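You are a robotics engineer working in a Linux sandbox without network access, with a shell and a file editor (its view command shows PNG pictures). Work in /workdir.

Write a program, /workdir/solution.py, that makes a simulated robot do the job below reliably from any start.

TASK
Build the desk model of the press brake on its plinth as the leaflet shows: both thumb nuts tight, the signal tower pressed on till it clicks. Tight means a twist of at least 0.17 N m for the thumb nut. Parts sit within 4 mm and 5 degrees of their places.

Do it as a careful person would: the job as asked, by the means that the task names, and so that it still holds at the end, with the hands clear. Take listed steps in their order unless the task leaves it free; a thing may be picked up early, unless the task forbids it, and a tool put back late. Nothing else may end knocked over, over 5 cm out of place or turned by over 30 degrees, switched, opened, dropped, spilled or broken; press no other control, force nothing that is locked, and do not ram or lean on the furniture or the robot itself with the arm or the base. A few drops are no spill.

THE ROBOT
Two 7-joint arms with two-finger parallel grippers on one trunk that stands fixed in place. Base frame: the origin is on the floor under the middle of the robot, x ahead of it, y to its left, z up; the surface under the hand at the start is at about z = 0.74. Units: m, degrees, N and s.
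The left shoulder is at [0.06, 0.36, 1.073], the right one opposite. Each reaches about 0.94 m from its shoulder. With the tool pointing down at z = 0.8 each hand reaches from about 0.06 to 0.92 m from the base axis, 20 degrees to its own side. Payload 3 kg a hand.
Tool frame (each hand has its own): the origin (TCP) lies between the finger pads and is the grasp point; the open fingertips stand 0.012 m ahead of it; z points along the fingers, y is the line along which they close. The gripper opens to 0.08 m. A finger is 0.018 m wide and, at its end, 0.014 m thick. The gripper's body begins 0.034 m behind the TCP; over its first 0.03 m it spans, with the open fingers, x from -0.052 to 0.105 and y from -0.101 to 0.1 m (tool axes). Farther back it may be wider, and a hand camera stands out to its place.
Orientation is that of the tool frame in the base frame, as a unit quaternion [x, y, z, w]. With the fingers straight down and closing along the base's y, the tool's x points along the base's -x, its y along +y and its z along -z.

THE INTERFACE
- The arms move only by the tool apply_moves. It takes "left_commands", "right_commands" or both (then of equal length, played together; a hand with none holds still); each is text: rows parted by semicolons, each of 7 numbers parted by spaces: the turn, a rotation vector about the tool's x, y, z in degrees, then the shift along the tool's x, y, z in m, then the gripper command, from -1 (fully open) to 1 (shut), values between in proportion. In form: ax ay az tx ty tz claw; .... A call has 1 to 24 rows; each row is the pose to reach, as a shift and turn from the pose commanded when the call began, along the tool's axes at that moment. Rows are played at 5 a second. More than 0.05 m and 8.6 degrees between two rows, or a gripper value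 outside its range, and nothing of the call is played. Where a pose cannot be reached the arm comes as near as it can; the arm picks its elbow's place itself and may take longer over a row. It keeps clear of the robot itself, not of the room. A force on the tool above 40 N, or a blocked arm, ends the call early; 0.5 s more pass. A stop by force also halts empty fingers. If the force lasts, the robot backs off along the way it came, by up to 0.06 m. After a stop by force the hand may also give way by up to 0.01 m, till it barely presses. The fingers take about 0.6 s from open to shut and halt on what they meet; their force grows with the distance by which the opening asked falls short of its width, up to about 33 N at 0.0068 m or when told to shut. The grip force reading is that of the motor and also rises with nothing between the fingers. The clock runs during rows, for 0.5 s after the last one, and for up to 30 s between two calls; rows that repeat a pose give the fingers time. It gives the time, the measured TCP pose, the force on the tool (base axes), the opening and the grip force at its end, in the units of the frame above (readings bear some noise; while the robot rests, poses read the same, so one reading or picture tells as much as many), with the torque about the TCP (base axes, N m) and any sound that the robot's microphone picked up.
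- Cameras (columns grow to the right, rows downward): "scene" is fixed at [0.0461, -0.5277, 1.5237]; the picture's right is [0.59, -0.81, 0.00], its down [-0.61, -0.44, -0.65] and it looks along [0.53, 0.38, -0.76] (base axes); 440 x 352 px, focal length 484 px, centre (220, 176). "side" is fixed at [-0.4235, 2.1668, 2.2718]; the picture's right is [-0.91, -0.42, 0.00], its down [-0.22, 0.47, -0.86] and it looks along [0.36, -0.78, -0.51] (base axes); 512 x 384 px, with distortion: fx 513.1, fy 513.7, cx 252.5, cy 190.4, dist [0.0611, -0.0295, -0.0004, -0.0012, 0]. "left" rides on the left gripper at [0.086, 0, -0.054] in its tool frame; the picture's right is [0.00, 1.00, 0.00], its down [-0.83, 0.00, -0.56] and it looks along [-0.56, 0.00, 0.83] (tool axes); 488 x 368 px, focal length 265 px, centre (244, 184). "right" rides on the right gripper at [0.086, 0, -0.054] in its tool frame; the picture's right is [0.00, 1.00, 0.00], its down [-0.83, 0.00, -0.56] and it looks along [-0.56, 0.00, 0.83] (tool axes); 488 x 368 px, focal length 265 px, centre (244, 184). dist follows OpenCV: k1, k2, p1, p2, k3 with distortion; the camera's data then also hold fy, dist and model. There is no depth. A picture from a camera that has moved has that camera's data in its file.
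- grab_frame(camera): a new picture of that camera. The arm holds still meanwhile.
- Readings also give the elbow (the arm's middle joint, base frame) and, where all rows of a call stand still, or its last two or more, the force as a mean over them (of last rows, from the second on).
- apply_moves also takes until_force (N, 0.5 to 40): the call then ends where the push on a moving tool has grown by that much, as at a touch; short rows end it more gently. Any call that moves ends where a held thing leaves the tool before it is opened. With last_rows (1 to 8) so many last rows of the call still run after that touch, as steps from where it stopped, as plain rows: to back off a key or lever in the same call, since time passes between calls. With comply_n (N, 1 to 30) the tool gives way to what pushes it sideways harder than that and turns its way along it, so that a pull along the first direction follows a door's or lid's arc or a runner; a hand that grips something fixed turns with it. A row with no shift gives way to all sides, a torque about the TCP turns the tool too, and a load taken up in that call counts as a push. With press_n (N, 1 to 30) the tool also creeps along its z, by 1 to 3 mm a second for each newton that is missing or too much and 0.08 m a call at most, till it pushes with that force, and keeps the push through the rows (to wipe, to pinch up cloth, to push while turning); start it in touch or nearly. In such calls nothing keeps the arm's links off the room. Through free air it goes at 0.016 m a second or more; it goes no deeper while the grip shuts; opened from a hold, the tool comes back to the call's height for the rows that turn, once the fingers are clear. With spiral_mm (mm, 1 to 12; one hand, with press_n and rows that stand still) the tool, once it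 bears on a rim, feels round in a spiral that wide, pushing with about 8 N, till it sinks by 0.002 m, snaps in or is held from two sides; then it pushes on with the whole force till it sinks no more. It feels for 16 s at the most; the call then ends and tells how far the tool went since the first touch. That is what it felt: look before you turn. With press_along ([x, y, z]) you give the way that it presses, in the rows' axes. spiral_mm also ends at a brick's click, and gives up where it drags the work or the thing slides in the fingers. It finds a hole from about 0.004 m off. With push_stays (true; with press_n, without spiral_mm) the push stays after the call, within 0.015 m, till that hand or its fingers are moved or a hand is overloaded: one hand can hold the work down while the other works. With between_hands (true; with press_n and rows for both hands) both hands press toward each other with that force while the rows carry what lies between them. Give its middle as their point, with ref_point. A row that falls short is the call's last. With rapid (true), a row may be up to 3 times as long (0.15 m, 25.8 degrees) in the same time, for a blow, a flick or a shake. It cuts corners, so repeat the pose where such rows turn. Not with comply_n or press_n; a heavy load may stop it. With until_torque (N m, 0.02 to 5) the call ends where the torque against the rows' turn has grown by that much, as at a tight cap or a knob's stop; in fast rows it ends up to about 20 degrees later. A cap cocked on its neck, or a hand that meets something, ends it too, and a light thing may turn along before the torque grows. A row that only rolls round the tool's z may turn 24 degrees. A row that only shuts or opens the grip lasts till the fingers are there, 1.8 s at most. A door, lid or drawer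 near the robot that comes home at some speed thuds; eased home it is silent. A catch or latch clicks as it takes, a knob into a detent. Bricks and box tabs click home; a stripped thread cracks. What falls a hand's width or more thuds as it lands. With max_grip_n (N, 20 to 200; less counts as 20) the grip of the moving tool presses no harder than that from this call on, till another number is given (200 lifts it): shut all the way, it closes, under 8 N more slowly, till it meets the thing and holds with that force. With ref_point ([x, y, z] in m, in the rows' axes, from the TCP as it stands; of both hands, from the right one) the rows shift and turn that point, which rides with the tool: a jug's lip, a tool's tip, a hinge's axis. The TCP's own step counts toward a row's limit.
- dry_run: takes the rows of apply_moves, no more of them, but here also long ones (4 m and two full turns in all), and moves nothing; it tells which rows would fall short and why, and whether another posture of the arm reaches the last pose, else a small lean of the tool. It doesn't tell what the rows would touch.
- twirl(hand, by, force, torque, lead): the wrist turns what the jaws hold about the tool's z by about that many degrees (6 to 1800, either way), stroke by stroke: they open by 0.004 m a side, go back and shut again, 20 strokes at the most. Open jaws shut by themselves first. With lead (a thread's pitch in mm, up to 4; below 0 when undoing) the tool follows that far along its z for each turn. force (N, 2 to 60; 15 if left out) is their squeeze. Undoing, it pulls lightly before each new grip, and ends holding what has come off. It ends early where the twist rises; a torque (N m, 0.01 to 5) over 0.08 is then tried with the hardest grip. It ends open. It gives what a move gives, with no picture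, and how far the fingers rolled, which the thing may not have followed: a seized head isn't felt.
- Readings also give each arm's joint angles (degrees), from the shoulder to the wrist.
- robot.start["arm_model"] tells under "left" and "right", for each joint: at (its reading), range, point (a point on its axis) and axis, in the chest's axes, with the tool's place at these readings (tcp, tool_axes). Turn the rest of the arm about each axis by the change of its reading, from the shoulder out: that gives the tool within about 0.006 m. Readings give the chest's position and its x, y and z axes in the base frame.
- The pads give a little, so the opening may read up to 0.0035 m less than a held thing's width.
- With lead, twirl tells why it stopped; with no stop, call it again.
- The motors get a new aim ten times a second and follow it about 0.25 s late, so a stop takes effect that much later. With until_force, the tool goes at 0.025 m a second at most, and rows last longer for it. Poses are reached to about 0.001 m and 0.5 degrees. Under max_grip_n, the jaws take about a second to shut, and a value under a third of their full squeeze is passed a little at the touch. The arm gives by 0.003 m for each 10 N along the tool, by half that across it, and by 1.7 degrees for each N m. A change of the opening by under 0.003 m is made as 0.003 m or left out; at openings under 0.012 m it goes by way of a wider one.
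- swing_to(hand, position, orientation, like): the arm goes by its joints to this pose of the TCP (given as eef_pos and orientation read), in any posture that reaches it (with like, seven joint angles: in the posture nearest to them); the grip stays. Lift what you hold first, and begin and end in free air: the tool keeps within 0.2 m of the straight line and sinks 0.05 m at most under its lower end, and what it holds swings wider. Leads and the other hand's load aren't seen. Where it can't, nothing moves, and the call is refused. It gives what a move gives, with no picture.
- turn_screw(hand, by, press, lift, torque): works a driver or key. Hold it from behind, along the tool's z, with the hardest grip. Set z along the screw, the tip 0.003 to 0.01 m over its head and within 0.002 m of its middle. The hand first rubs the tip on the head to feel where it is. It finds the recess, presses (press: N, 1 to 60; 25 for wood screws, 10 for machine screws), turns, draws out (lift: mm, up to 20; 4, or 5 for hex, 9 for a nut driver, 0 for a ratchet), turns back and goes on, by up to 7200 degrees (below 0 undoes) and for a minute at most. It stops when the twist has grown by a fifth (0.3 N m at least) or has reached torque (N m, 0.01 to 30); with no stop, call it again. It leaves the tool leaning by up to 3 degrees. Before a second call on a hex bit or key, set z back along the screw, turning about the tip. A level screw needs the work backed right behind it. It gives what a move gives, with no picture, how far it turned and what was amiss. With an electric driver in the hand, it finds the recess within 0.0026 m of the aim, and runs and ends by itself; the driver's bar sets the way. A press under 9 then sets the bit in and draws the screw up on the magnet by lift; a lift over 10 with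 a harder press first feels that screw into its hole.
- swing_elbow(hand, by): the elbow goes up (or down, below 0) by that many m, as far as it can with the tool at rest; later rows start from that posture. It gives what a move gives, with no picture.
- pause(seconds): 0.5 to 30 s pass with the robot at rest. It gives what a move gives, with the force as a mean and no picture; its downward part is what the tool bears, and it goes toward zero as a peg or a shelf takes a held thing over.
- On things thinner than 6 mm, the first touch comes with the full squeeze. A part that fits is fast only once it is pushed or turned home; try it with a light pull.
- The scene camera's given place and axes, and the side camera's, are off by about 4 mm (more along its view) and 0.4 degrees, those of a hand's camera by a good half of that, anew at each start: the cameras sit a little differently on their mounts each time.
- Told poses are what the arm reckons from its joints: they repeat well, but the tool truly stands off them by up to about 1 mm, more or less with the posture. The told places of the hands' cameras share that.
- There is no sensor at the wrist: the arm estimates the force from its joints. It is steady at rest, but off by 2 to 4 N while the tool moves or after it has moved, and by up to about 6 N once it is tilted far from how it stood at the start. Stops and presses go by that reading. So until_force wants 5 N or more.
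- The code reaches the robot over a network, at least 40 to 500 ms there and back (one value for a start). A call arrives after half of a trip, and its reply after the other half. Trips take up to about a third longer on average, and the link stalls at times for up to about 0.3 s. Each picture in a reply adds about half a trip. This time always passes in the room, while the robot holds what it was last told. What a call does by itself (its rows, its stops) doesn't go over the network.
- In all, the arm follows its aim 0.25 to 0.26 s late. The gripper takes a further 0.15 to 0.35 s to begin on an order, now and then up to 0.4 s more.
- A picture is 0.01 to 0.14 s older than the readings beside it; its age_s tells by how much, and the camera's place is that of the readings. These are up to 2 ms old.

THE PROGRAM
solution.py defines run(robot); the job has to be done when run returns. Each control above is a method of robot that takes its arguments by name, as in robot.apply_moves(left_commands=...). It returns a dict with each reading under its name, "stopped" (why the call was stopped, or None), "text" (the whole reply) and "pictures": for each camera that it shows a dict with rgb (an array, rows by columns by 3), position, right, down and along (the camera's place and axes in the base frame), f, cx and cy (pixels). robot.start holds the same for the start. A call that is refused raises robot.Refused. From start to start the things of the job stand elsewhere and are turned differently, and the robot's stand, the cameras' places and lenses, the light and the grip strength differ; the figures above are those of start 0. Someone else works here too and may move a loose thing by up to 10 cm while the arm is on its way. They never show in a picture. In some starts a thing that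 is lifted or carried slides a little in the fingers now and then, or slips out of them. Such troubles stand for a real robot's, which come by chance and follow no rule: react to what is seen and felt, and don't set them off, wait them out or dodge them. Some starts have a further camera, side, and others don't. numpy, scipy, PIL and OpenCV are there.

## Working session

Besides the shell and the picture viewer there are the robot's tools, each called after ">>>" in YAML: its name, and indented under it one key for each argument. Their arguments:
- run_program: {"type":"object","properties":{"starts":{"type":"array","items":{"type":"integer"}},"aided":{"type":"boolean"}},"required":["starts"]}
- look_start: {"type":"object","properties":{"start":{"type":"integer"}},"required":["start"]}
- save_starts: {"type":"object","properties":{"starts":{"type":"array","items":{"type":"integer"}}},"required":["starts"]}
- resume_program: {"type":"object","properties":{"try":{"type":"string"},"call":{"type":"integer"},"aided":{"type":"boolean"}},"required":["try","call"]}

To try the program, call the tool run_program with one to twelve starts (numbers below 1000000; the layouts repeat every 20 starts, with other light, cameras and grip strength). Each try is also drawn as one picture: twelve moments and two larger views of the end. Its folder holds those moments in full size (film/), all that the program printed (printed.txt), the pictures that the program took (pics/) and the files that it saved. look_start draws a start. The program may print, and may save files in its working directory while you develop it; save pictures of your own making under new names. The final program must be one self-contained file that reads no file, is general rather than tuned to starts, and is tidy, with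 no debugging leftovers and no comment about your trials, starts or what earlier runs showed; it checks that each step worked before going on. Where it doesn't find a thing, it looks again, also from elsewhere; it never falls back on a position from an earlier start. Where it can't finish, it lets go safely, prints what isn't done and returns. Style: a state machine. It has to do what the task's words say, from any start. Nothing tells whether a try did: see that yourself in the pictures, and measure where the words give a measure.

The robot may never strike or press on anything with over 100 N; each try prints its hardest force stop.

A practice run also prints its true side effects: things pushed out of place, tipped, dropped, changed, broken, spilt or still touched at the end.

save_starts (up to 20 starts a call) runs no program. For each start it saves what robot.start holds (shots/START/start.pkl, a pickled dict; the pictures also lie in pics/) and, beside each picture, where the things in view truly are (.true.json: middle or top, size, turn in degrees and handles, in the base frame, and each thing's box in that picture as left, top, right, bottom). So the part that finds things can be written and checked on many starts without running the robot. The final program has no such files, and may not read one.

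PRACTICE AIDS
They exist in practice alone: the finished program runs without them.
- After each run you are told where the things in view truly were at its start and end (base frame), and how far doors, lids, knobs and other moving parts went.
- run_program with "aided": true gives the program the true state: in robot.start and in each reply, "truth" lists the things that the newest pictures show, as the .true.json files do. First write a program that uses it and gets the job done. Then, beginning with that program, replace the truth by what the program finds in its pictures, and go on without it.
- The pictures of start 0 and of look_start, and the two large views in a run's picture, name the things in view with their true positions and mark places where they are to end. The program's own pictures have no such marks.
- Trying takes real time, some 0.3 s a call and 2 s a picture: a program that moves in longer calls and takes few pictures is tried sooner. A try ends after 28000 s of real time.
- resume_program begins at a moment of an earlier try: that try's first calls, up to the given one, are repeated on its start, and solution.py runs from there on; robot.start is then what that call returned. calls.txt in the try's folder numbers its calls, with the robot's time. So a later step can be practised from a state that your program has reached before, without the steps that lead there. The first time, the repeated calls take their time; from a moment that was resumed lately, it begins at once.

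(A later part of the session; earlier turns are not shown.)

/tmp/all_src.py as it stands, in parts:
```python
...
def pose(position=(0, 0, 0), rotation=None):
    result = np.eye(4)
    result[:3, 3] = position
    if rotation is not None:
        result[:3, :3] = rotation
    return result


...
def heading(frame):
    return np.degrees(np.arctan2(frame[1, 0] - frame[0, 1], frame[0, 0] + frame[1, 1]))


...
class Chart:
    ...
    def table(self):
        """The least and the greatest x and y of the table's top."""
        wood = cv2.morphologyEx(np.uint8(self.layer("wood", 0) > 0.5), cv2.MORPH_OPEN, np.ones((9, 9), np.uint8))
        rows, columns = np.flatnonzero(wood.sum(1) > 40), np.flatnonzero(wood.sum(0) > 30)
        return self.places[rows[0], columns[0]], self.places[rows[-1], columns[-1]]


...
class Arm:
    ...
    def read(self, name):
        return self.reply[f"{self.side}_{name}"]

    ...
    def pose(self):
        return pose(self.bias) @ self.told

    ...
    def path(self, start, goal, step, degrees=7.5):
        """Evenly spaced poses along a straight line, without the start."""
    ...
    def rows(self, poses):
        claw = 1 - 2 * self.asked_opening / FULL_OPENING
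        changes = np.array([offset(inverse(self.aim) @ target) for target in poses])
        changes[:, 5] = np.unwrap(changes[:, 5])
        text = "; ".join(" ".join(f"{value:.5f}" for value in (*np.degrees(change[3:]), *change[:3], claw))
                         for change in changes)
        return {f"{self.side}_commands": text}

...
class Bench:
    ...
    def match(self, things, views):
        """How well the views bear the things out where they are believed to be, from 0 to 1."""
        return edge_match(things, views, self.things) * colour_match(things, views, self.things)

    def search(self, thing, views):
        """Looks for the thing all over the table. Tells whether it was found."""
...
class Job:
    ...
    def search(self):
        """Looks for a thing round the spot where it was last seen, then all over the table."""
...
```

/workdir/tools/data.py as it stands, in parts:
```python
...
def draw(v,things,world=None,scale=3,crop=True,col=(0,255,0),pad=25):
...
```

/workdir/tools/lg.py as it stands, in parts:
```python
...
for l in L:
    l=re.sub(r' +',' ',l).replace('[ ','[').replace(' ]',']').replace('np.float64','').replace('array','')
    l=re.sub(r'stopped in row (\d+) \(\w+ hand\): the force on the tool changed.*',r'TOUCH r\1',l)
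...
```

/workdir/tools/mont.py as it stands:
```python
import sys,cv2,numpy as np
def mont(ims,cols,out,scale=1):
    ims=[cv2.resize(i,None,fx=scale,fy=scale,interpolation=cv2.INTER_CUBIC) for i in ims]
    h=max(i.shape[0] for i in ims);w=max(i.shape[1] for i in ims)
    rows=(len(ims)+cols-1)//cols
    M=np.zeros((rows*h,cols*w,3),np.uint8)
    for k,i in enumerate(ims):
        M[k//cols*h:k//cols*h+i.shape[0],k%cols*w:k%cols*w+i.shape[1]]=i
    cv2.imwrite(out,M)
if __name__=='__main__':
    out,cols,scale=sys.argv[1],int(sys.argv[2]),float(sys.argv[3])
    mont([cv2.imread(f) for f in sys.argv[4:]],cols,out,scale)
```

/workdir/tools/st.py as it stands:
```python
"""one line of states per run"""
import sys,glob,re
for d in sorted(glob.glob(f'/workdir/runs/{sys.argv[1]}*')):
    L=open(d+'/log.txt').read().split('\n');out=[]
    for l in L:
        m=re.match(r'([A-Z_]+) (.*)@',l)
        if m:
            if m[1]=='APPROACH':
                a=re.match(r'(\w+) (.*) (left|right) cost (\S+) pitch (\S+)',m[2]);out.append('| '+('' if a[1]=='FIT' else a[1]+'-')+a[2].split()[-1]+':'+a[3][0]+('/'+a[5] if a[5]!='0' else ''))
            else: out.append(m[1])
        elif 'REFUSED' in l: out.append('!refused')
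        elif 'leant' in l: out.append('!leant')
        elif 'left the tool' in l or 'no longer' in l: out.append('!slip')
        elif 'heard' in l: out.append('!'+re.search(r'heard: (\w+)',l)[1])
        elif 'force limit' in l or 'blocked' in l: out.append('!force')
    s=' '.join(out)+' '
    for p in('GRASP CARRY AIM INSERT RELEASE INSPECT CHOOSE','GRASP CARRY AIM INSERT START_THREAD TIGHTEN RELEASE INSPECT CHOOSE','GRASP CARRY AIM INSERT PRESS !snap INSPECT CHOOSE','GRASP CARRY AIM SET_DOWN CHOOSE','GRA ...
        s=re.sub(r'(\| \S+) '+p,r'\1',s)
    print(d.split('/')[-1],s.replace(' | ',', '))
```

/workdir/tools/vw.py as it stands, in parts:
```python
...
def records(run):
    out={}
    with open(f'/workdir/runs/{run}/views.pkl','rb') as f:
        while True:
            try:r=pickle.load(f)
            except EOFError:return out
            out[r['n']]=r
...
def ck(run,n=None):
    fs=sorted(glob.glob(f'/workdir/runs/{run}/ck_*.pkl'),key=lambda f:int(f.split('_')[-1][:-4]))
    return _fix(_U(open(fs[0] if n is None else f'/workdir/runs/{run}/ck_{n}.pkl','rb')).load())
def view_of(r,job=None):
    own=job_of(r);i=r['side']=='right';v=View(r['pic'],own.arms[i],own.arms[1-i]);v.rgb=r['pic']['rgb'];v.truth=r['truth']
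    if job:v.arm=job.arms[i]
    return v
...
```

```bash
cd /workdir && python tools/st.py 017; cat tools/plantest.py tools/data.py tools/ed.py
```

```text
017_start120 SURVEY CHOOSE, gauge:l, bed:l, SET_ASIDE-housing:l, die:r, frame:r, frame:r, ram:l, bar:l, housing:r, housing:l, cover:r, nut:r, nut:r SEARCH CHOOSE, nut:r, post:r/8, post:r/8, tower:l, panel:r/8 FINISH 
017_start122 SURVEY CHOOSE, gauge:l, bed:l, SET_ASIDE-nut:r/16, die:l, frame:r, frame:r, ram:l, bar:l CHOOSE, bar:l, housing:r, housing:r, cover:r, nut:l, nut:r, post:r/8, post:r, tower:l GRASP CARRY AIM INSERT AIM INSERT PRESS !snap INSPECT CHOOSE, panel:r FINISH 
017_start123 SURVEY CHOOSE, gauge:l/27, SET_ASIDE-housing:r, TOW-gauge:r/16 GRASP TOW SEARCH CHOOSE, TOW-gauge:r/8 GRASP SEARCH FINISH 
017_start125 SURVEY CHOOSE, gauge:l, TOW-gauge:l GRASP TOW SEARCH CHOOSE, bed:l, SET_ASIDE-housing:l, die:r SEARCH CHOOSE, die:r CHOOSE, die:r, frame:r, frame:r, ram:l !leant GRASP CARRY !leant !leant AIM INSERT RELEASE INSPECT CHOOSE, bar:l, housing:l, housing:r, housing:l !leant GRASP CARRY AIM INSERT AIM INSERT RELEASE INSPECT CHOOSE, cover:r, nut:l !leant CHOOSE, nut:l !leant !leant GRASP CARRY AIM INSERT START_THREAD TIGHTEN RELEASE INSPECT CHOOSE, nut:r, post:r, post:r/8, tower:l GRASP CARRY AIM INSERT AIM INSERT PRESS !snap INSPECT CHOOSE FINISH 
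017_start126 SURVEY CHOOSE, gauge:l/40, bed:l, SET_ASIDE-housing:l, SET_ASIDE-housing:l/16, die:l, frame:r, frame:r, ram:l, bar:l, housing:l, housing:l/40, cover:r, nut:r, nut:r, post:r/8, post:r, tower:l GRASP CARRY AIM INSERT AIM INSERT PRESS !snap INSPECT CHOOSE, panel:r/16 FINISH 
017_start127 SURVEY CHOOSE, gauge:l, SET_ASIDE-housing:r, TOW-gauge:l GRASP TOW SEARCH CHOOSE, TOW-gauge:r GRASP TOW SEARCH CHOOSE, SET_ASIDE-die:r, TOW-gauge:l !leant GRASP TOW SEARCH CHOOSE, bed:l, SET_ASIDE-housing:l, die:r, frame:r, frame:r, ram:l, bar:l, housing:l, housing:r/16, housing:r, housing:l !leant GRASP CARRY AIM INSERT RELEASE INSPECT CHOOSE, cover:r GRASP CARRY !slip SEARCH CHOOSE, cover:r, nut:l, nut:l, post:r/8, post:r/8, tower:r/16 GRASP CARRY AIM INSERT AIM INSERT PRESS !snap INSPECT CHOOSE FINISH 
017_start128 SURVEY CHOOSE, gauge:l, TOW-gauge:l GRASP TOW SEARCH CHOOSE, bed:l GRASP CARRY !slip SEARCH CHOOSE, bed:l SEARCH FINISH 
017_start132 SURVEY CHOOSE, gauge:r, TOW-gauge:r GRASP TOW SEARCH CHOOSE, bed:l, die:r, frame:r, frame:r, ram:l, bar:l, housing:r, housing:r, housing:l, cover:r, nut:r, nut:l, post:r/8 GRASP !slip SEARCH CHOOSE, post:r/8, post:r, tower:r, panel:r FINISH 
017_start134 SURVEY CHOOSE, gauge:l, SET_ASIDE-die:r, TOW-gauge:r GRASP TOW SEARCH CHOOSE, bed:l GRASP !slip SEARCH CHOOSE, bed:l, SET_ASIDE-housing:r/40, SET_ASIDE-tower:l/40, die:r, frame:r, frame:r, ram:l, bar:l, housing:l, housing:r/8, cover:r, nut:l GRASP CARRY !slip SEARCH CHOOSE, nut:r, nut:r, post:r, post:r/8, tower:r GRASP CARRY AIM INSERT AIM INSERT PRESS !snap INSPECT CHOOSE, panel:r/8 GRASP CARRY AIM INSERT AIM INSERT AIM INSERT RELEASE INSPECT CHOOSE FINISH 
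017_start135 SURVEY CHOOSE, gauge:l, bed:l, SET_ASIDE-nut:r/8 SEARCH CHOOSE, SET_ASIDE-nut:l/27 GRASP CARRY AIM SET_DOWN !leant CHOOSE FINISH !leant 
017_start138 SURVEY CHOOSE, gauge:l, bed:l, SET_ASIDE-housing:l, SET_ASIDE-nut:r, die:r/16, frame:r, frame:r, ram:l GRASP CARRY !slip SEARCH CHOOSE, ram:l SEARCH CHOOSE, ram:l CHOOSE, ram:l, bar:l, housing:r, housing:r/8 GRASP CARRY !slip SEARCH CHOOSE, housing:r GRASP SEARCH CHOOSE, housing:r GRASP CARRY !thud SEARCH CHOOSE, housing:r CHOOSE, housing:r GRASP SEARCH CHOOSE, housing:r SEARCH CHOOSE, housing:r SEARCH CHOOSE FINISH 
017_start139 SURVEY CHOOSE, gauge:l, bed:l, SET_ASIDE-housing:r, die:l, frame:r, frame:r, ram:l, bar:l CHOOSE, bar:l, housing:l, housing:r, cover:r, nut:r, nut:r, post:r/16, post:r, tower:l/8, panel:r/8 GRASP CARRY AIM INSERT RELEASE INSPECT SEARCH CHOOSE FINISH 
import sys,time;sys.path[:0]=['/workdir/tools']
from data import *
from geo import truth
def bench_of(s):
    B=Bench();T=true_things(truth(s));rng=np.random.default_rng(s)
    B.plinth.pose=PLINTH.on_table([t for t in T if t.kind is PLINTH][0].pose)
    B.table=(np.array([min(t.cloud[:,0].min() for t in T)-.03,-.59]),np.array([1.1,.6]))
    for r,ref,b in((B.racks[0],BED,place(0,0,0)),(B.racks[1],PANEL,place(0,0,-15,90))):
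        B.put(r,r.kind.on_table([t for t in T if t.kind is ref][0].pose@inverse(b)))
    B.leaflet.pose=shift(max(B.plinth.cloud[:,0].max()+.05,B.obstacles()[:,0].max()+.015,max(t.middle[0]+.035 for t in T if abs(t.middle[1])<.25)),-.03,.74)@turn('z',-90)
    for p in B.parts:
        c=[t for t in T if t.kind is p.kind]
        if not p.rack and c: p.pose=p.kind.on_table(c[0].pose);T.remove(c[0])
    for p in B.parts:
        while p.pose is None:
            xy=rng.uniform([B.table[0][0]+.03,-.4],[B.leaflet.pose[0,3]-.03,.35])
            if np.linalg.norm(B.obstacles()[:,:2]-xy,axis=1).min()>.02+p.kind.size/2:p.pose=p.kind.on_table(shift(*xy)@turn('z',rng.uniform(0,360)))
    return B
def sim(B,s,verbose=True):
    rob=types.SimpleNamespace(start=pickle.load(open(f'shots/{s%20}/start.pkl','rb')));arms=[Arm(rob,'left'),Arm(rob,'right')];arms[1].other,arms[0].other=arms;P=Planner(B,arms);out=[];t0=time.time()
    for step in B.steps:
        for n in range(9):
            todo=[p for p in step if not p.fitted]
            if not todo:break
            pl=P.next_plan(todo)
            if not pl or n==8:
                out.append('FAIL '+todo[0].kind.name.upper());todo[0].fitted=True;todo[0].pose=B.plinth.pose@todo[0].seat;continue
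            pit=round(lean(pl.grip@DOWN));d=pl.part.kind.name.split()[-1][:5]+':'+pl.arm.side[0]+('/%d'%pit if pit else '')+('(%.0f)'%pl.cost if pl.cost>2.5 else '')
            if pl.purpose is Purpose.TOW:
                w=(pl.goal-pl.start)[:3,3];B.put(B.plinth,pose(w)@B.plinth.pose);d='TOW%s'%(w[:2]*100).round().astype(int)+d
            else:
                pl.part.pose=pl.goal;pl.part.fitted=pl.purpose is Purpose.FIT;d=d if pl.part.fitted else 'ASIDE-'+d
            out.append(d)
    print(s,' '.join(o for o in out if verbose or o[:3].isupper()),'%.0fs'%(time.time()-t0),flush=True)
if __name__=='__main__':
    for s in map(int,sys.argv[1:]): sim(bench_of(s),s)
import sys,pickle,types,glob
sys.path[:0]=['/workdir/tools']
from mont import mont
_src=''.join(open(f).read()+'\n\n' for f in sorted(glob.glob('/workdir/src/*.py')))
open('/tmp/all_src.py','w').write(_src)
exec(compile(_src,'/tmp/all_src.py','exec'))
np.set_printoptions(precision=2,suppress=True,linewidth=170)
class FakeArm:
    def __init__(s,side): s.side=side;s.bias=np.zeros(3);s.mount=np.eye(4);s.woods=[]
    def read(s,n): return s.opening
    pose=property(lambda s:pose(s.bias)@s.told)
FAR=FakeArm('x');FAR.told=shift(0,0,-3);FAR.opening=.08
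def views_of(f):
    arms={k:FakeArm(k) for k in('left','right')};V=[]
    for p in pickle.load(open(f,'rb')):
        a=arms[p['side']];a.told=p['tool'];a.opening=p['opening'];v=View(p,a,FAR);v.tag=p['tag'];v.truth=p['truth'];v.rgb=p['rgb'];V.append(v)
    return V,arms
NAMES={'model plinth':PLINTH,'model bed':BED,'model die':DIE,'model back gauge':GAUGE,'side frame':FRAME,'tie bar':TIE_BAR,'model ram':RAM,'drive housing':HOUSING,'top cover':COVER,'fence post':POST,'fence panel':PANEL,'thumb nut':NUT}
def true_things(T):
    out=[]
    for t in T:
        k=NAMES[t['name']];th=Thing(k);th.pose=pose(t['centre'])@turn('z',t['yaw']+90*(k in(FRAME,PANEL)))@pose(-k.middle);out.append(th)
    return out
def draw(v,things,world=None,scale=3,crop=True,col=(0,255,0),pad=25):
    world=world or things
    im=(255*np.clip(v.rgb/np.percentile(v.rgb,99.5),0,1)**.7).astype(np.uint8)
    im=np.ascontiguousarray(cv2.resize(im,None,fx=scale,fy=scale,interpolation=cv2.INTER_CUBIC)[...,::-1]);U=[]
    for t in things:
        eye=apply(inverse(t.pose),v.camera[:3,3]);d=np.linalg.norm(eye-t.kind.middle)
        P=apply(t.pose,np.vstack([p.edges(eye,d/v.focal*2.5)[0] for p in t.kind.prisms]));P=P[v.shows(P,world)]
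        uv=(v.project(P)+.5)*scale-.5;U.append(uv)
        for u,w in np.round(uv).astype(int): im[w,u]=col;im[w-1,u]=col
    U=np.vstack(U)
    if crop and len(U):
        a=np.maximum(U.min(0)-pad,0).astype(int);b=(U.max(0)+pad).astype(int);im=im[a[1]:b[1],a[0]:b[0]]
    return im
def sub(p,a,b,n=1):
    p='/workdir/'+p;s=open(p).read();assert s.count(a)>=1,(p,a);open(p,'w').write(s.replace(a,b) if n==0 else s.replace(a,b,n))
def between(p,a,b,new):
    p='/workdir/'+p;s=open(p).read();i=s.index(a);j=s.index(b,i) if b else len(s);open(p,'w').write(s[:i]+new+s[j:])
```

```bash
cd /workdir && ls runs/017_start135 runs/017_start135/film; ls runs/*.png 2>/dev/null | tail -3
```

```text
runs/017_start135:
calls.txt
ck_100.pkl
ck_103.pkl
ck_107.pkl
ck_121.pkl
ck_130.pkl
ck_60.pkl
ck_69.pkl
ck_79.pkl
ck_90.pkl
film
film.png
log.txt
pics
printed.txt
solution.py
views.pkl

runs/017_start135/film:
00_0s.png
01_18s.png
02_45s.png
03_62s.png
04_82s.png
05_97s.png
06_125s.png
07_152s.png
08_184s.png
09_218s.png
10_257s.png
11_291s.png
```

```bash
cd /workdir && python tools/vw.py 017_start135 2o 3o 6o 7o && cat > /tmp/a.py <<'E'
import sys;sys.path[:0]=['/workdir/tools']
from vw import *
j=ck('017_start135',121);B=j.bench
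for t in B.things:
    if t.pose is not None: print(t.kind.name,t.middle*1000,round(heading(t.pose)),t.fitted)
print(B.table)
E
python /tmp/a.py
```

```text
Traceback (most recent call last):
  File "/workdir/tools/vw.py", line 33, in <module>
    B=job_of(R.get(n+1,R[n])).bench;ims.append(draw(v,[t for t in B.things if t.pose is not None],scale=sc,crop=False))
                                               ~~~~^^^^^^^^^^^^^^^^^^^^^^^^^^^^^^^^^^^^^^^^^^^^^^^^^^^^^^^^^^^^^^^^^^^
  File "/workdir/tools/data.py", line 33, in draw
    U=np.vstack(U)
ValueError: need at least one array to concatenate
python3.13: can't open file '/tmp/a.py': [Errno 2] No such file or directory
```

View /workdir/view/v.png

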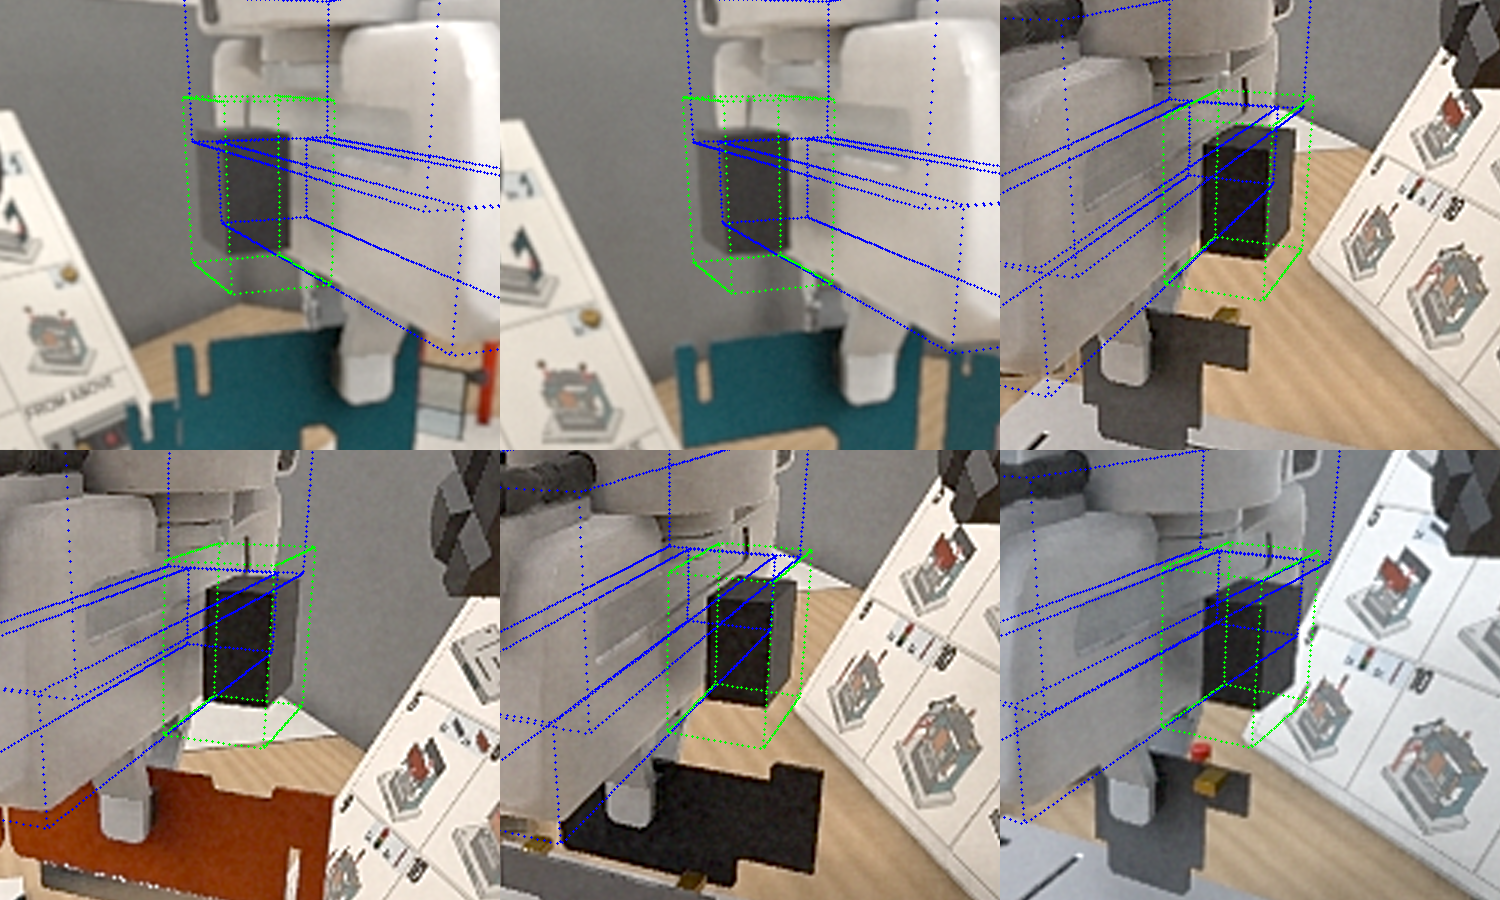

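View /workdir/runs/017_start135/film.png

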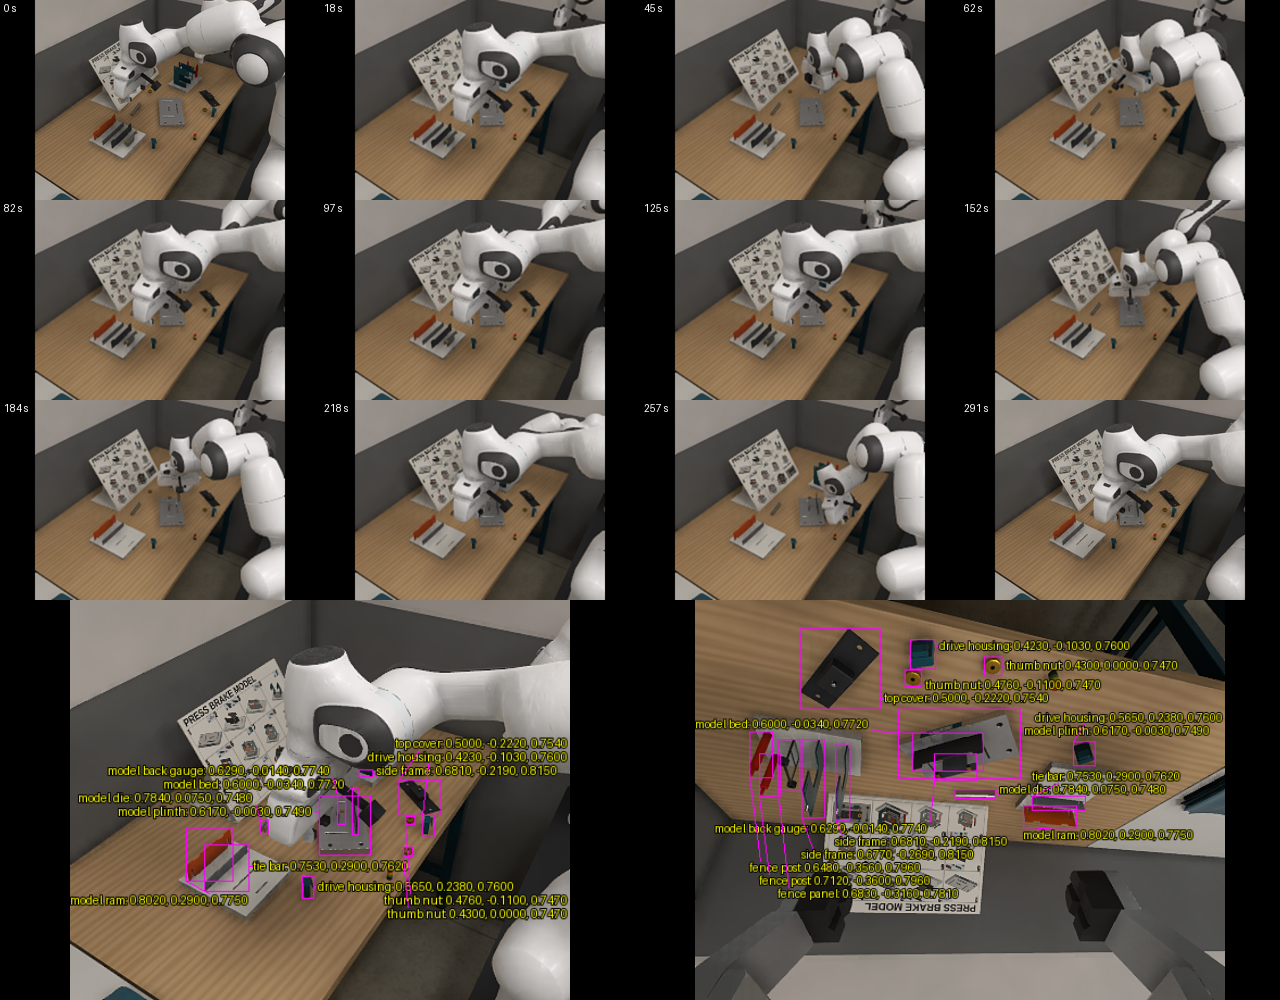

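```bash
cd /workdir && cat > /tmp/a.py <<'E'
import sys;sys.path[:0]=['/workdir/tools']
from vw import *
j=ck('017_start135',121);B=j.bench
for t in B.things:
    if t.pose is not None: print(t.kind.name,t.middle*1000,round(heading(t.pose)),t.fitted)
print(B.table,B.leaflet.pose[:3,3])
R=records('017_start135')
ims=[draw(view_of(R[n],j),[t for t in ck('017_start135').bench.things if t.pose is not None],scale=2,crop=False) for n in (2,3,6,7)]
cv2.imwrite('view/v.png',np.vstack([np.hstack(ims[:2]),np.hstack(ims[2:])]))
E
python /tmp/a.py
```

```text
plinth [616.31  -2.7  749.47] -55 False
rack of plates [721.71 290.82 748.5 ] -90 False
rack of frames [ 685.42 -285.71  748.5 ] -94 False
leaflet [943.35 -71.58 868.5 ] -87 False
back gauge [628.35 -13.82 774.97] -55 True
bed [599.41 -34.01 773.12] -55 True
die [784.65  75.25 748.  ] 100 False
side frame [ 680.99 -219.25  815.5 ] -4 False
side frame [ 677.54 -269.13  815.5 ] -4 False
ram [803.21 290.27 774.9 ] -90 False
tie bar [753.21 290.61 761.65] -90 False
drive housing [ 422.69 -102.75  760.05] 110 False
drive housing [564.94 237.35 760.05] 135 False
top cover [ 500.73 -222.53  754.5 ] 145 False
thumb nut [430.14  -0.89 778.25] 0 False
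thumb nut [ 475.9  -110.63  746.75] 0 False
fence post [ 648.53 -355.33  796.  ] -94 False
fence post [ 712.37 -359.75  796.  ] -94 False
signal tower [429.57  97.83 755.5 ] 0 False
fence panel [ 683.35 -315.64  781.  ] -4 False
(array([ 0.39, -0.59]), array([1.09, 0.61])) [ 0.86 -0.08  0.74]
```

View /workdir/view/v.png

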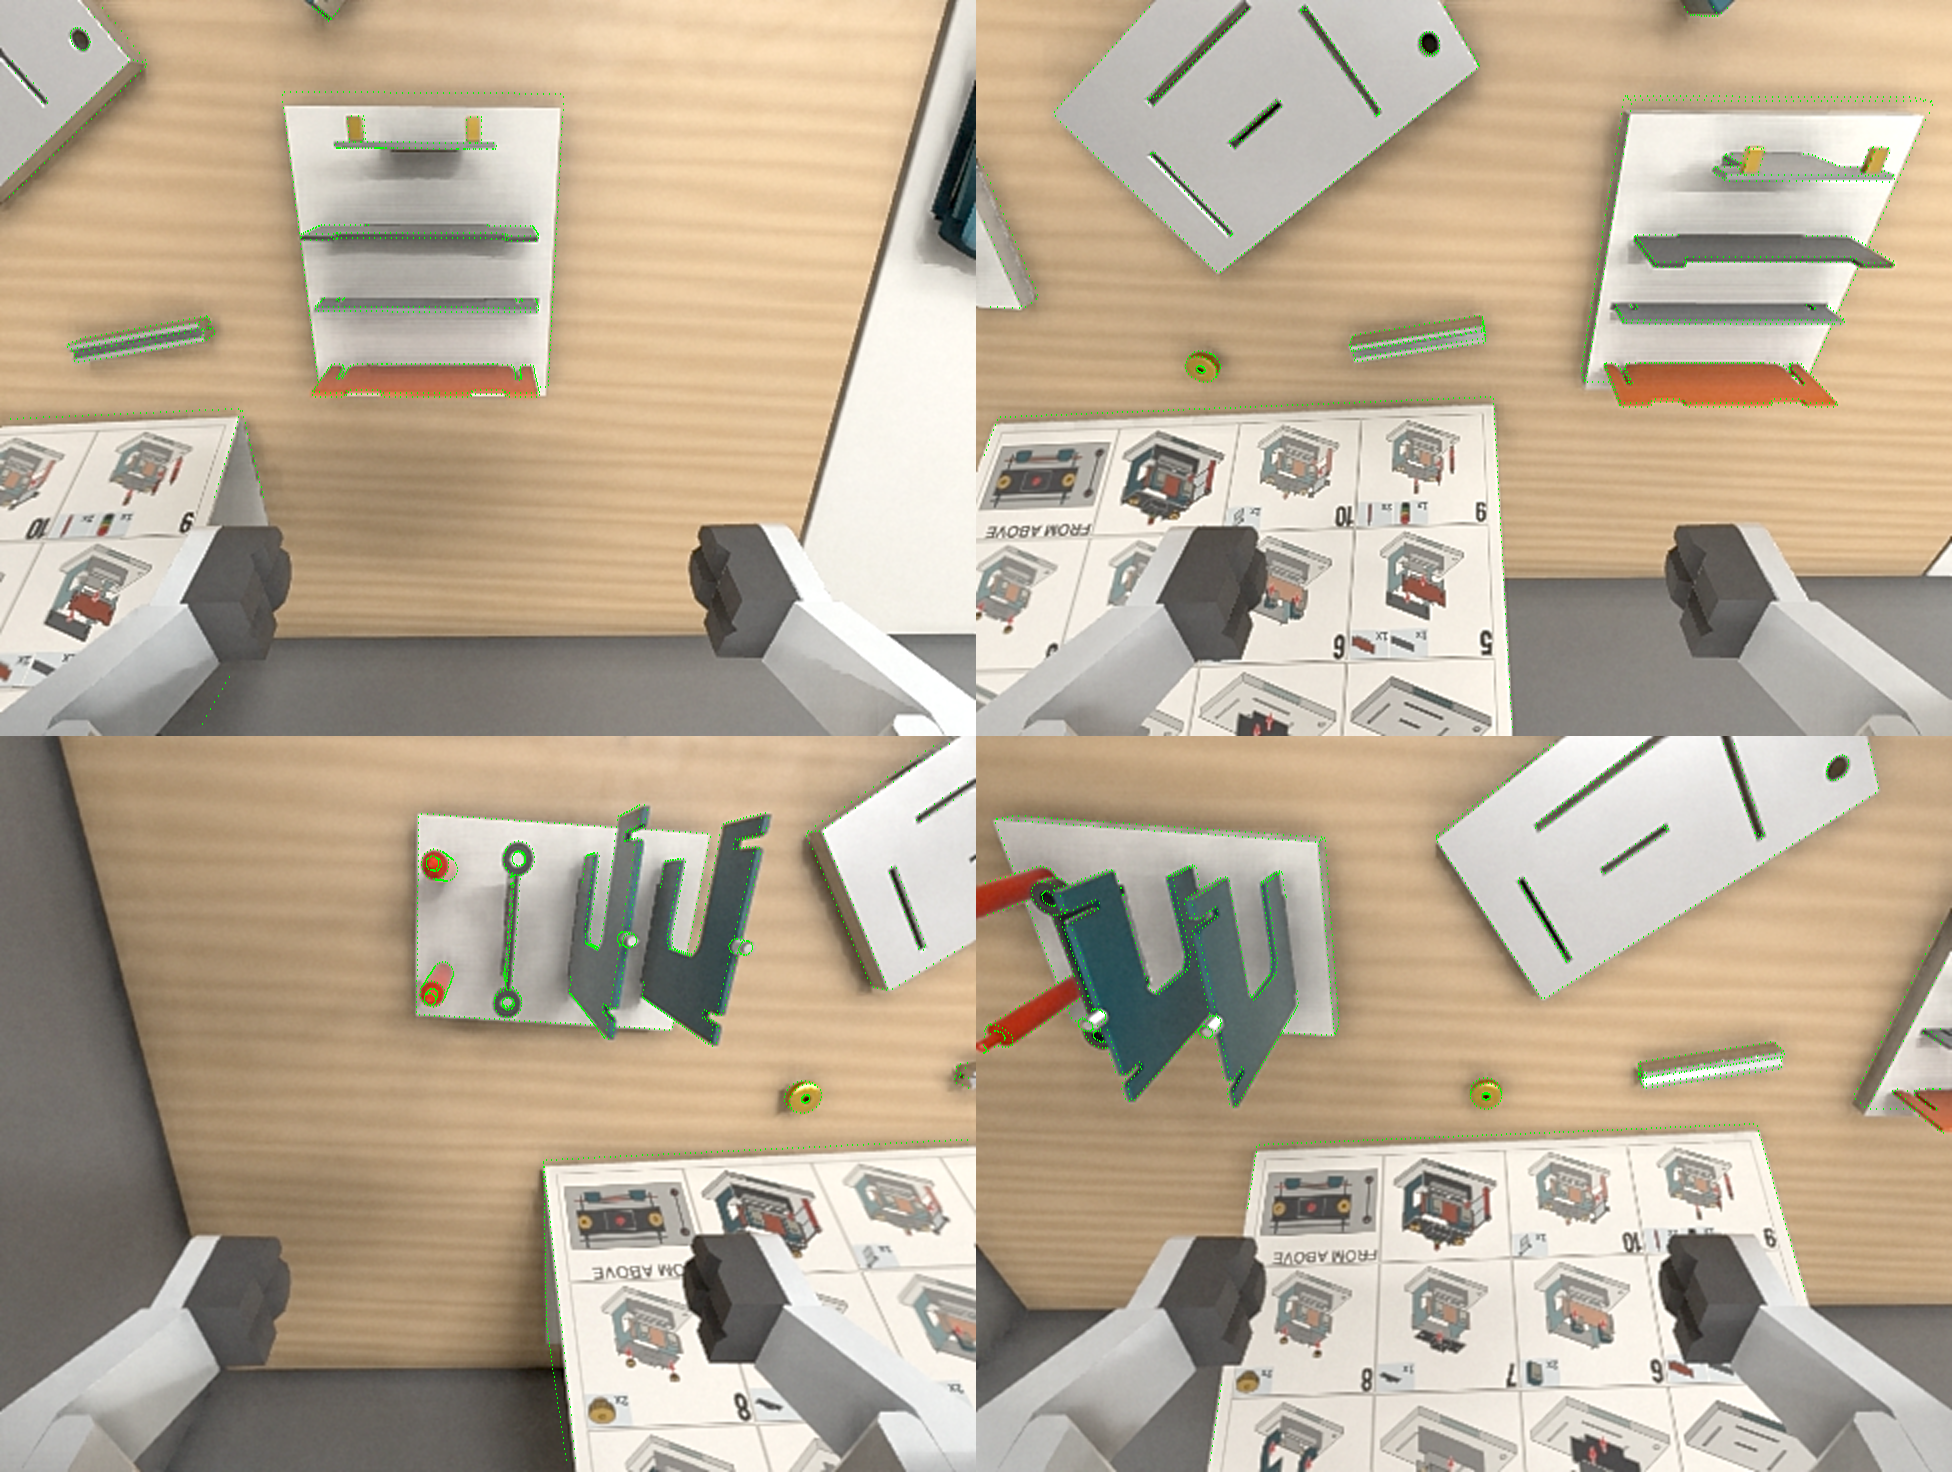

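```bash
cd /workdir && grep -h "until_torque" runs/017*/log.txt | cut -c1-260 | sed 's/  */ /g' ; cat > /tmp/a.py <<'E'
import sys,re;sys.path[:0]=['/workdir/tools']
from vw import *
for d in sorted(glob.glob('runs/01[67]*')):
    try: j=ck(d[5:])
    except Exception as e: continue
    y0=j.bench.table[0][1];L=open(d+'/log.txt').read().split('\n');rows=[]
    for a,b in zip(L,L[1:]):
        m=re.match(r'\s+#(\d+) \d+s r ',a)
        if m and b.strip().startswith('err'):
            q=np.array(re.search(r'q \[(.*?)\]',b)[1].split(),float);e=np.array(re.search(r'elb \[(.*?)\]',b)[1].split(),float);p=np.array(re.search(r'\[([-\d. ]+)\] F',a)[1].split(),float)
            rows.append((round(e[1]-y0,3),int(m[1]),p.round().astype(int).tolist(),q[:3].astype(int).tolist(),e.tolist(),'LEANT' if 'leant' in a else ''))
    rows.sort();print(d[5:],round(y0,3),rows[0],[r for r in rows if r[-1]][-1:])
E
python /tmp/a.py | sed 's/np.float64//g'
```

```text
 #373 855s r {'until_torque': 0.3} [584.7 22. 896.6] F [-0.9 -0.3 -0.5] Mz -0.03 o 22.8 g 24 stopped in row 11 (right hand): the torque grew by the amount asked; the commanded pose is now the measured one
 #449 1041s r {'until_torque': 0.3} [ 597.2 -101.4 896.4] F [ 1.9 -0.4 -2. ] Mz 0.19 o 23.2 g 24
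 #453 1047s r {'until_torque': 0.2} [ 597.8 -101.1 896.5] F [-0.4 -1. -1.6] Mz 0.01 o 23.2 g 24 stopped in row 2 (right hand): the torque grew by the amount asked; the commanded pose is now the measured one
 #363 751s l {'until_torque': 0.3} [673.8 -42. 896.2] F [ 0.4 1.2 -0.2] Mz -0.09 o 22.8 g 32 stopped in row 18 (left hand): the torque grew by the amount asked; the commanded pose is now the measured one
 #429 905s r {'until_torque': 0.3} [552.2 -26.1 896.8] F [-0.1 0.4 -0.9] Mz -0.08 o 22.8 g 32 stopped in row 11 (right hand): the torque grew by the amount asked; the commanded pose is now the measured one
 #421 858s l {'until_torque': 0.3} [679.3 46.3 897.4] F [ 1.2 0.2 -1.2] Mz -0.19 o 22.6 g 27 stopped in row 14 (left hand): the torque grew by the amount asked; the commanded pose is now the measured one
 #489 1011s r {'until_torque': 0.3} [563. 2.9 897. ] F [1.2 1.2 0.1] Mz -0.08 o 22.8 g 27 stopped in row 5 (right hand): the torque grew by the amount asked; the commanded pose is now the measured one
 #364 840s r {'until_torque': 0.3} [652.9 -60.1 896.4] F [-0.8 -1. 0.9] Mz 0.18 o 22.9 g 22 stopped in row 5 (right hand): the torque grew by the amount asked; the commanded pose is now the measured one
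 #432 1001s r {'until_torque': 0.3} [650.7 64. 896.6] F [-1. -0.1 1. ] Mz 0.08 o 22.8 g 22 stopped in row 16 (right hand): the torque grew by the amount asked; the commanded pose is now the measured one
 #507 1135s l {'until_torque': 0.3} [650. 62.9 895.5] F [ 3. -0.8 0.2] Mz -0.19 o 23.1 g 24 stopped in row 14 (left hand): the torque grew by the amount asked; the commanded pose is now the measured one
 #567 1277s l {'until_torque': 0.3} [527.8 83.2 895.7] F [ 0.1 -0.7 0.3] Mz -0.19 o 22.8 g 24 stopped in row 4 (left hand): the torque grew by the amount asked; the commanded pose is now the measured one
 #364 854s r {'until_torque': 0.3} [735.1 -94.4 897.2] F [ 0.2 -2. 0.5] Mz 0.04 o 22.6 g 44 stopped in row 7 (right hand): the torque grew by the amount asked; the commanded pose is now the measured one
 #434 1023s l {'until_torque': 0.3} [612.5 -83.1 895.7] F [ 0.4 -0.8 -0.3] Mz -0.12 o 22.6 g 44 stopped in row 8 (left hand): the torque grew by the amount asked; the commanded pose is now the measured one
 #433 996s r {'until_torque': 0.3} [ 698.7 -103.3 897.8] F [0. 1.9 2. ] Mz -0.07 o 23.1 g 29 stopped in row 4 (right hand): the torque grew by the amount asked; the commanded pose is now the measured one
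 #497 1145s r {'until_torque': 0.3} [701. 20.7 897. ] F [-0.7 2.7 1.2] Mz -0.04 o 23.2 g 28 stopped in row 3 (right hand): the torque grew by the amount asked; the commanded pose is now the measured one
 #354 734s r {'until_torque': 0.3} [613.5 -34.5 897.7] F [-1.4 -0.1 0.7] Mz -0.06 o 22.4 g 44 stopped in row 3 (right hand): the torque grew by the amount asked; the commanded pose is now the measured one
 #416 872s r {'until_torque': 0.3} [736.3 -49.5 896.8] F [ 0.2 -1.3 0.4] Mz -0.03 o 23.1 g 44 stopped in row 3 (right hand): the torque grew by the amount asked; the commanded pose is now the measured one
016_start100 -0.642 ((0.262), 24, [440, -390, 1110], [6, -32, -10], [-0.03, -0.38, 1.39], '') []
016_start102 -0.594 ((0.224), 2, [440, -390, 1110], [0, -31, -4], [-0.03, -0.37, 1.39], '') []
016_start103 -0.642 ((0.272), 2, [440, -390, 1110], [0, -31, -4], [-0.03, -0.37, 1.39], '') []
016_start105 -0.543 ((0.143), 22, [439, -390, 1109], [10, -32, -13], [-0.04, -0.4, 1.38], '') []
016_start106 -0.642 ((0.272), 2, [440, -390, 1110], [0, -31, -4], [-0.03, -0.37, 1.39], '') []
016_start107 -0.537 ((0.137), 22, [440, -390, 1110], [11, -32, -14], [-0.04, -0.4, 1.38], '') []
016_start108 -0.594 ((0.184), 22, [440, -390, 1110], [14, -33, -16], [-0.03, -0.41, 1.38], '') []
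016_start112 -0.636 ((0.266), 20, [440, -390, 1110], [1, -31, -5], [-0.03, -0.37, 1.39], '') []
016_start114 -0.591 ((0.191), 22, [440, -390, 1110], [10, -32, -13], [-0.03, -0.4, 1.38], '') []
016_start115 -0.588 ((0.198), 20, [440, -390, 1110], [7, -32, -10], [-0.03, -0.39, 1.39], '') []
016_start118 -0.639 ((0.249), 20, [440, -390, 1109], [8, -32, -11], [-0.03, -0.39, 1.38], '') []
016_start119 -0.69 ((0.31), 22, [440, -390, 1109], [4, -32, -7], [-0.04, -0.38, 1.39], '') []
017_start120 -0.642 ((0.172), 88, [440, -390, 1110], [32, -37, -31], [-0.03, -0.47, 1.37], '') []
017_start122 -0.588 ((0.138), 127, [441, -390, 1111], [26, -35, -27], [-0.03, -0.45, 1.37], '') []
017_start123 -0.642 ((0.272), 22, [440, -390, 1110], [2, -32, -6], [-0.04, -0.37, 1.39], '') []
017_start125 -0.543 ((0.113), 222, [447, -367, 1110], [23, -33, -22], [-0.03, -0.43, 1.38], 'LEANT') [((0.123), 354, [472, -312, 1110], [30, -27, -21], [0.01, -0.42, 1.39], 'LEANT')]
017_start126 -0.639 ((0.239), 235, [454, -161, 1098], [26, -32, 0], [-0.03, -0.4, 1.38], '') []
017_start127 -0.54 ((0.11), 392, [472, -239, 1108], [46, -25, -26], [0.04, -0.43, 1.39], 'LEANT') [((0.12), 161, [445, -383, 1109], [18, -32, -19], [-0.03, -0.42, 1.38], 'LEANT')]
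017_start128 -0.591 ((0.191), 22, [440, -390, 1109], [13, -32, -15], [-0.03, -0.4, 1.38], '') []
017_start132 -0.639 ((0.239), 116, [440, -391, 1111], [10, -32, -13], [-0.04, -0.4, 1.38], '') []
017_start134 -0.591 ((0.151), 168, [439, -390, 1112], [22, -34, -23], [-0.04, -0.44, 1.38], '') []
017_start135 -0.588 ((0.078), 128, [271, -73, 1109], [55, -48, 5], [-0.05, -0.51, 1.34], 'LEANT') [((0.088), 134, [281, -90, 1110], [50, -51, 7], [-0.07, -0.5, 1.34], 'LEANT')]
017_start138 -0.645 ((0.195), 328, [478, -218, 1100], [37, -34, -22], [-0.01, -0.45, 1.38], '') []
017_start139 -0.69 ((0.28), 450, [714, -433, 852], [-15, 35, 9], [0.3, -0.41, 1.28], '') []
```

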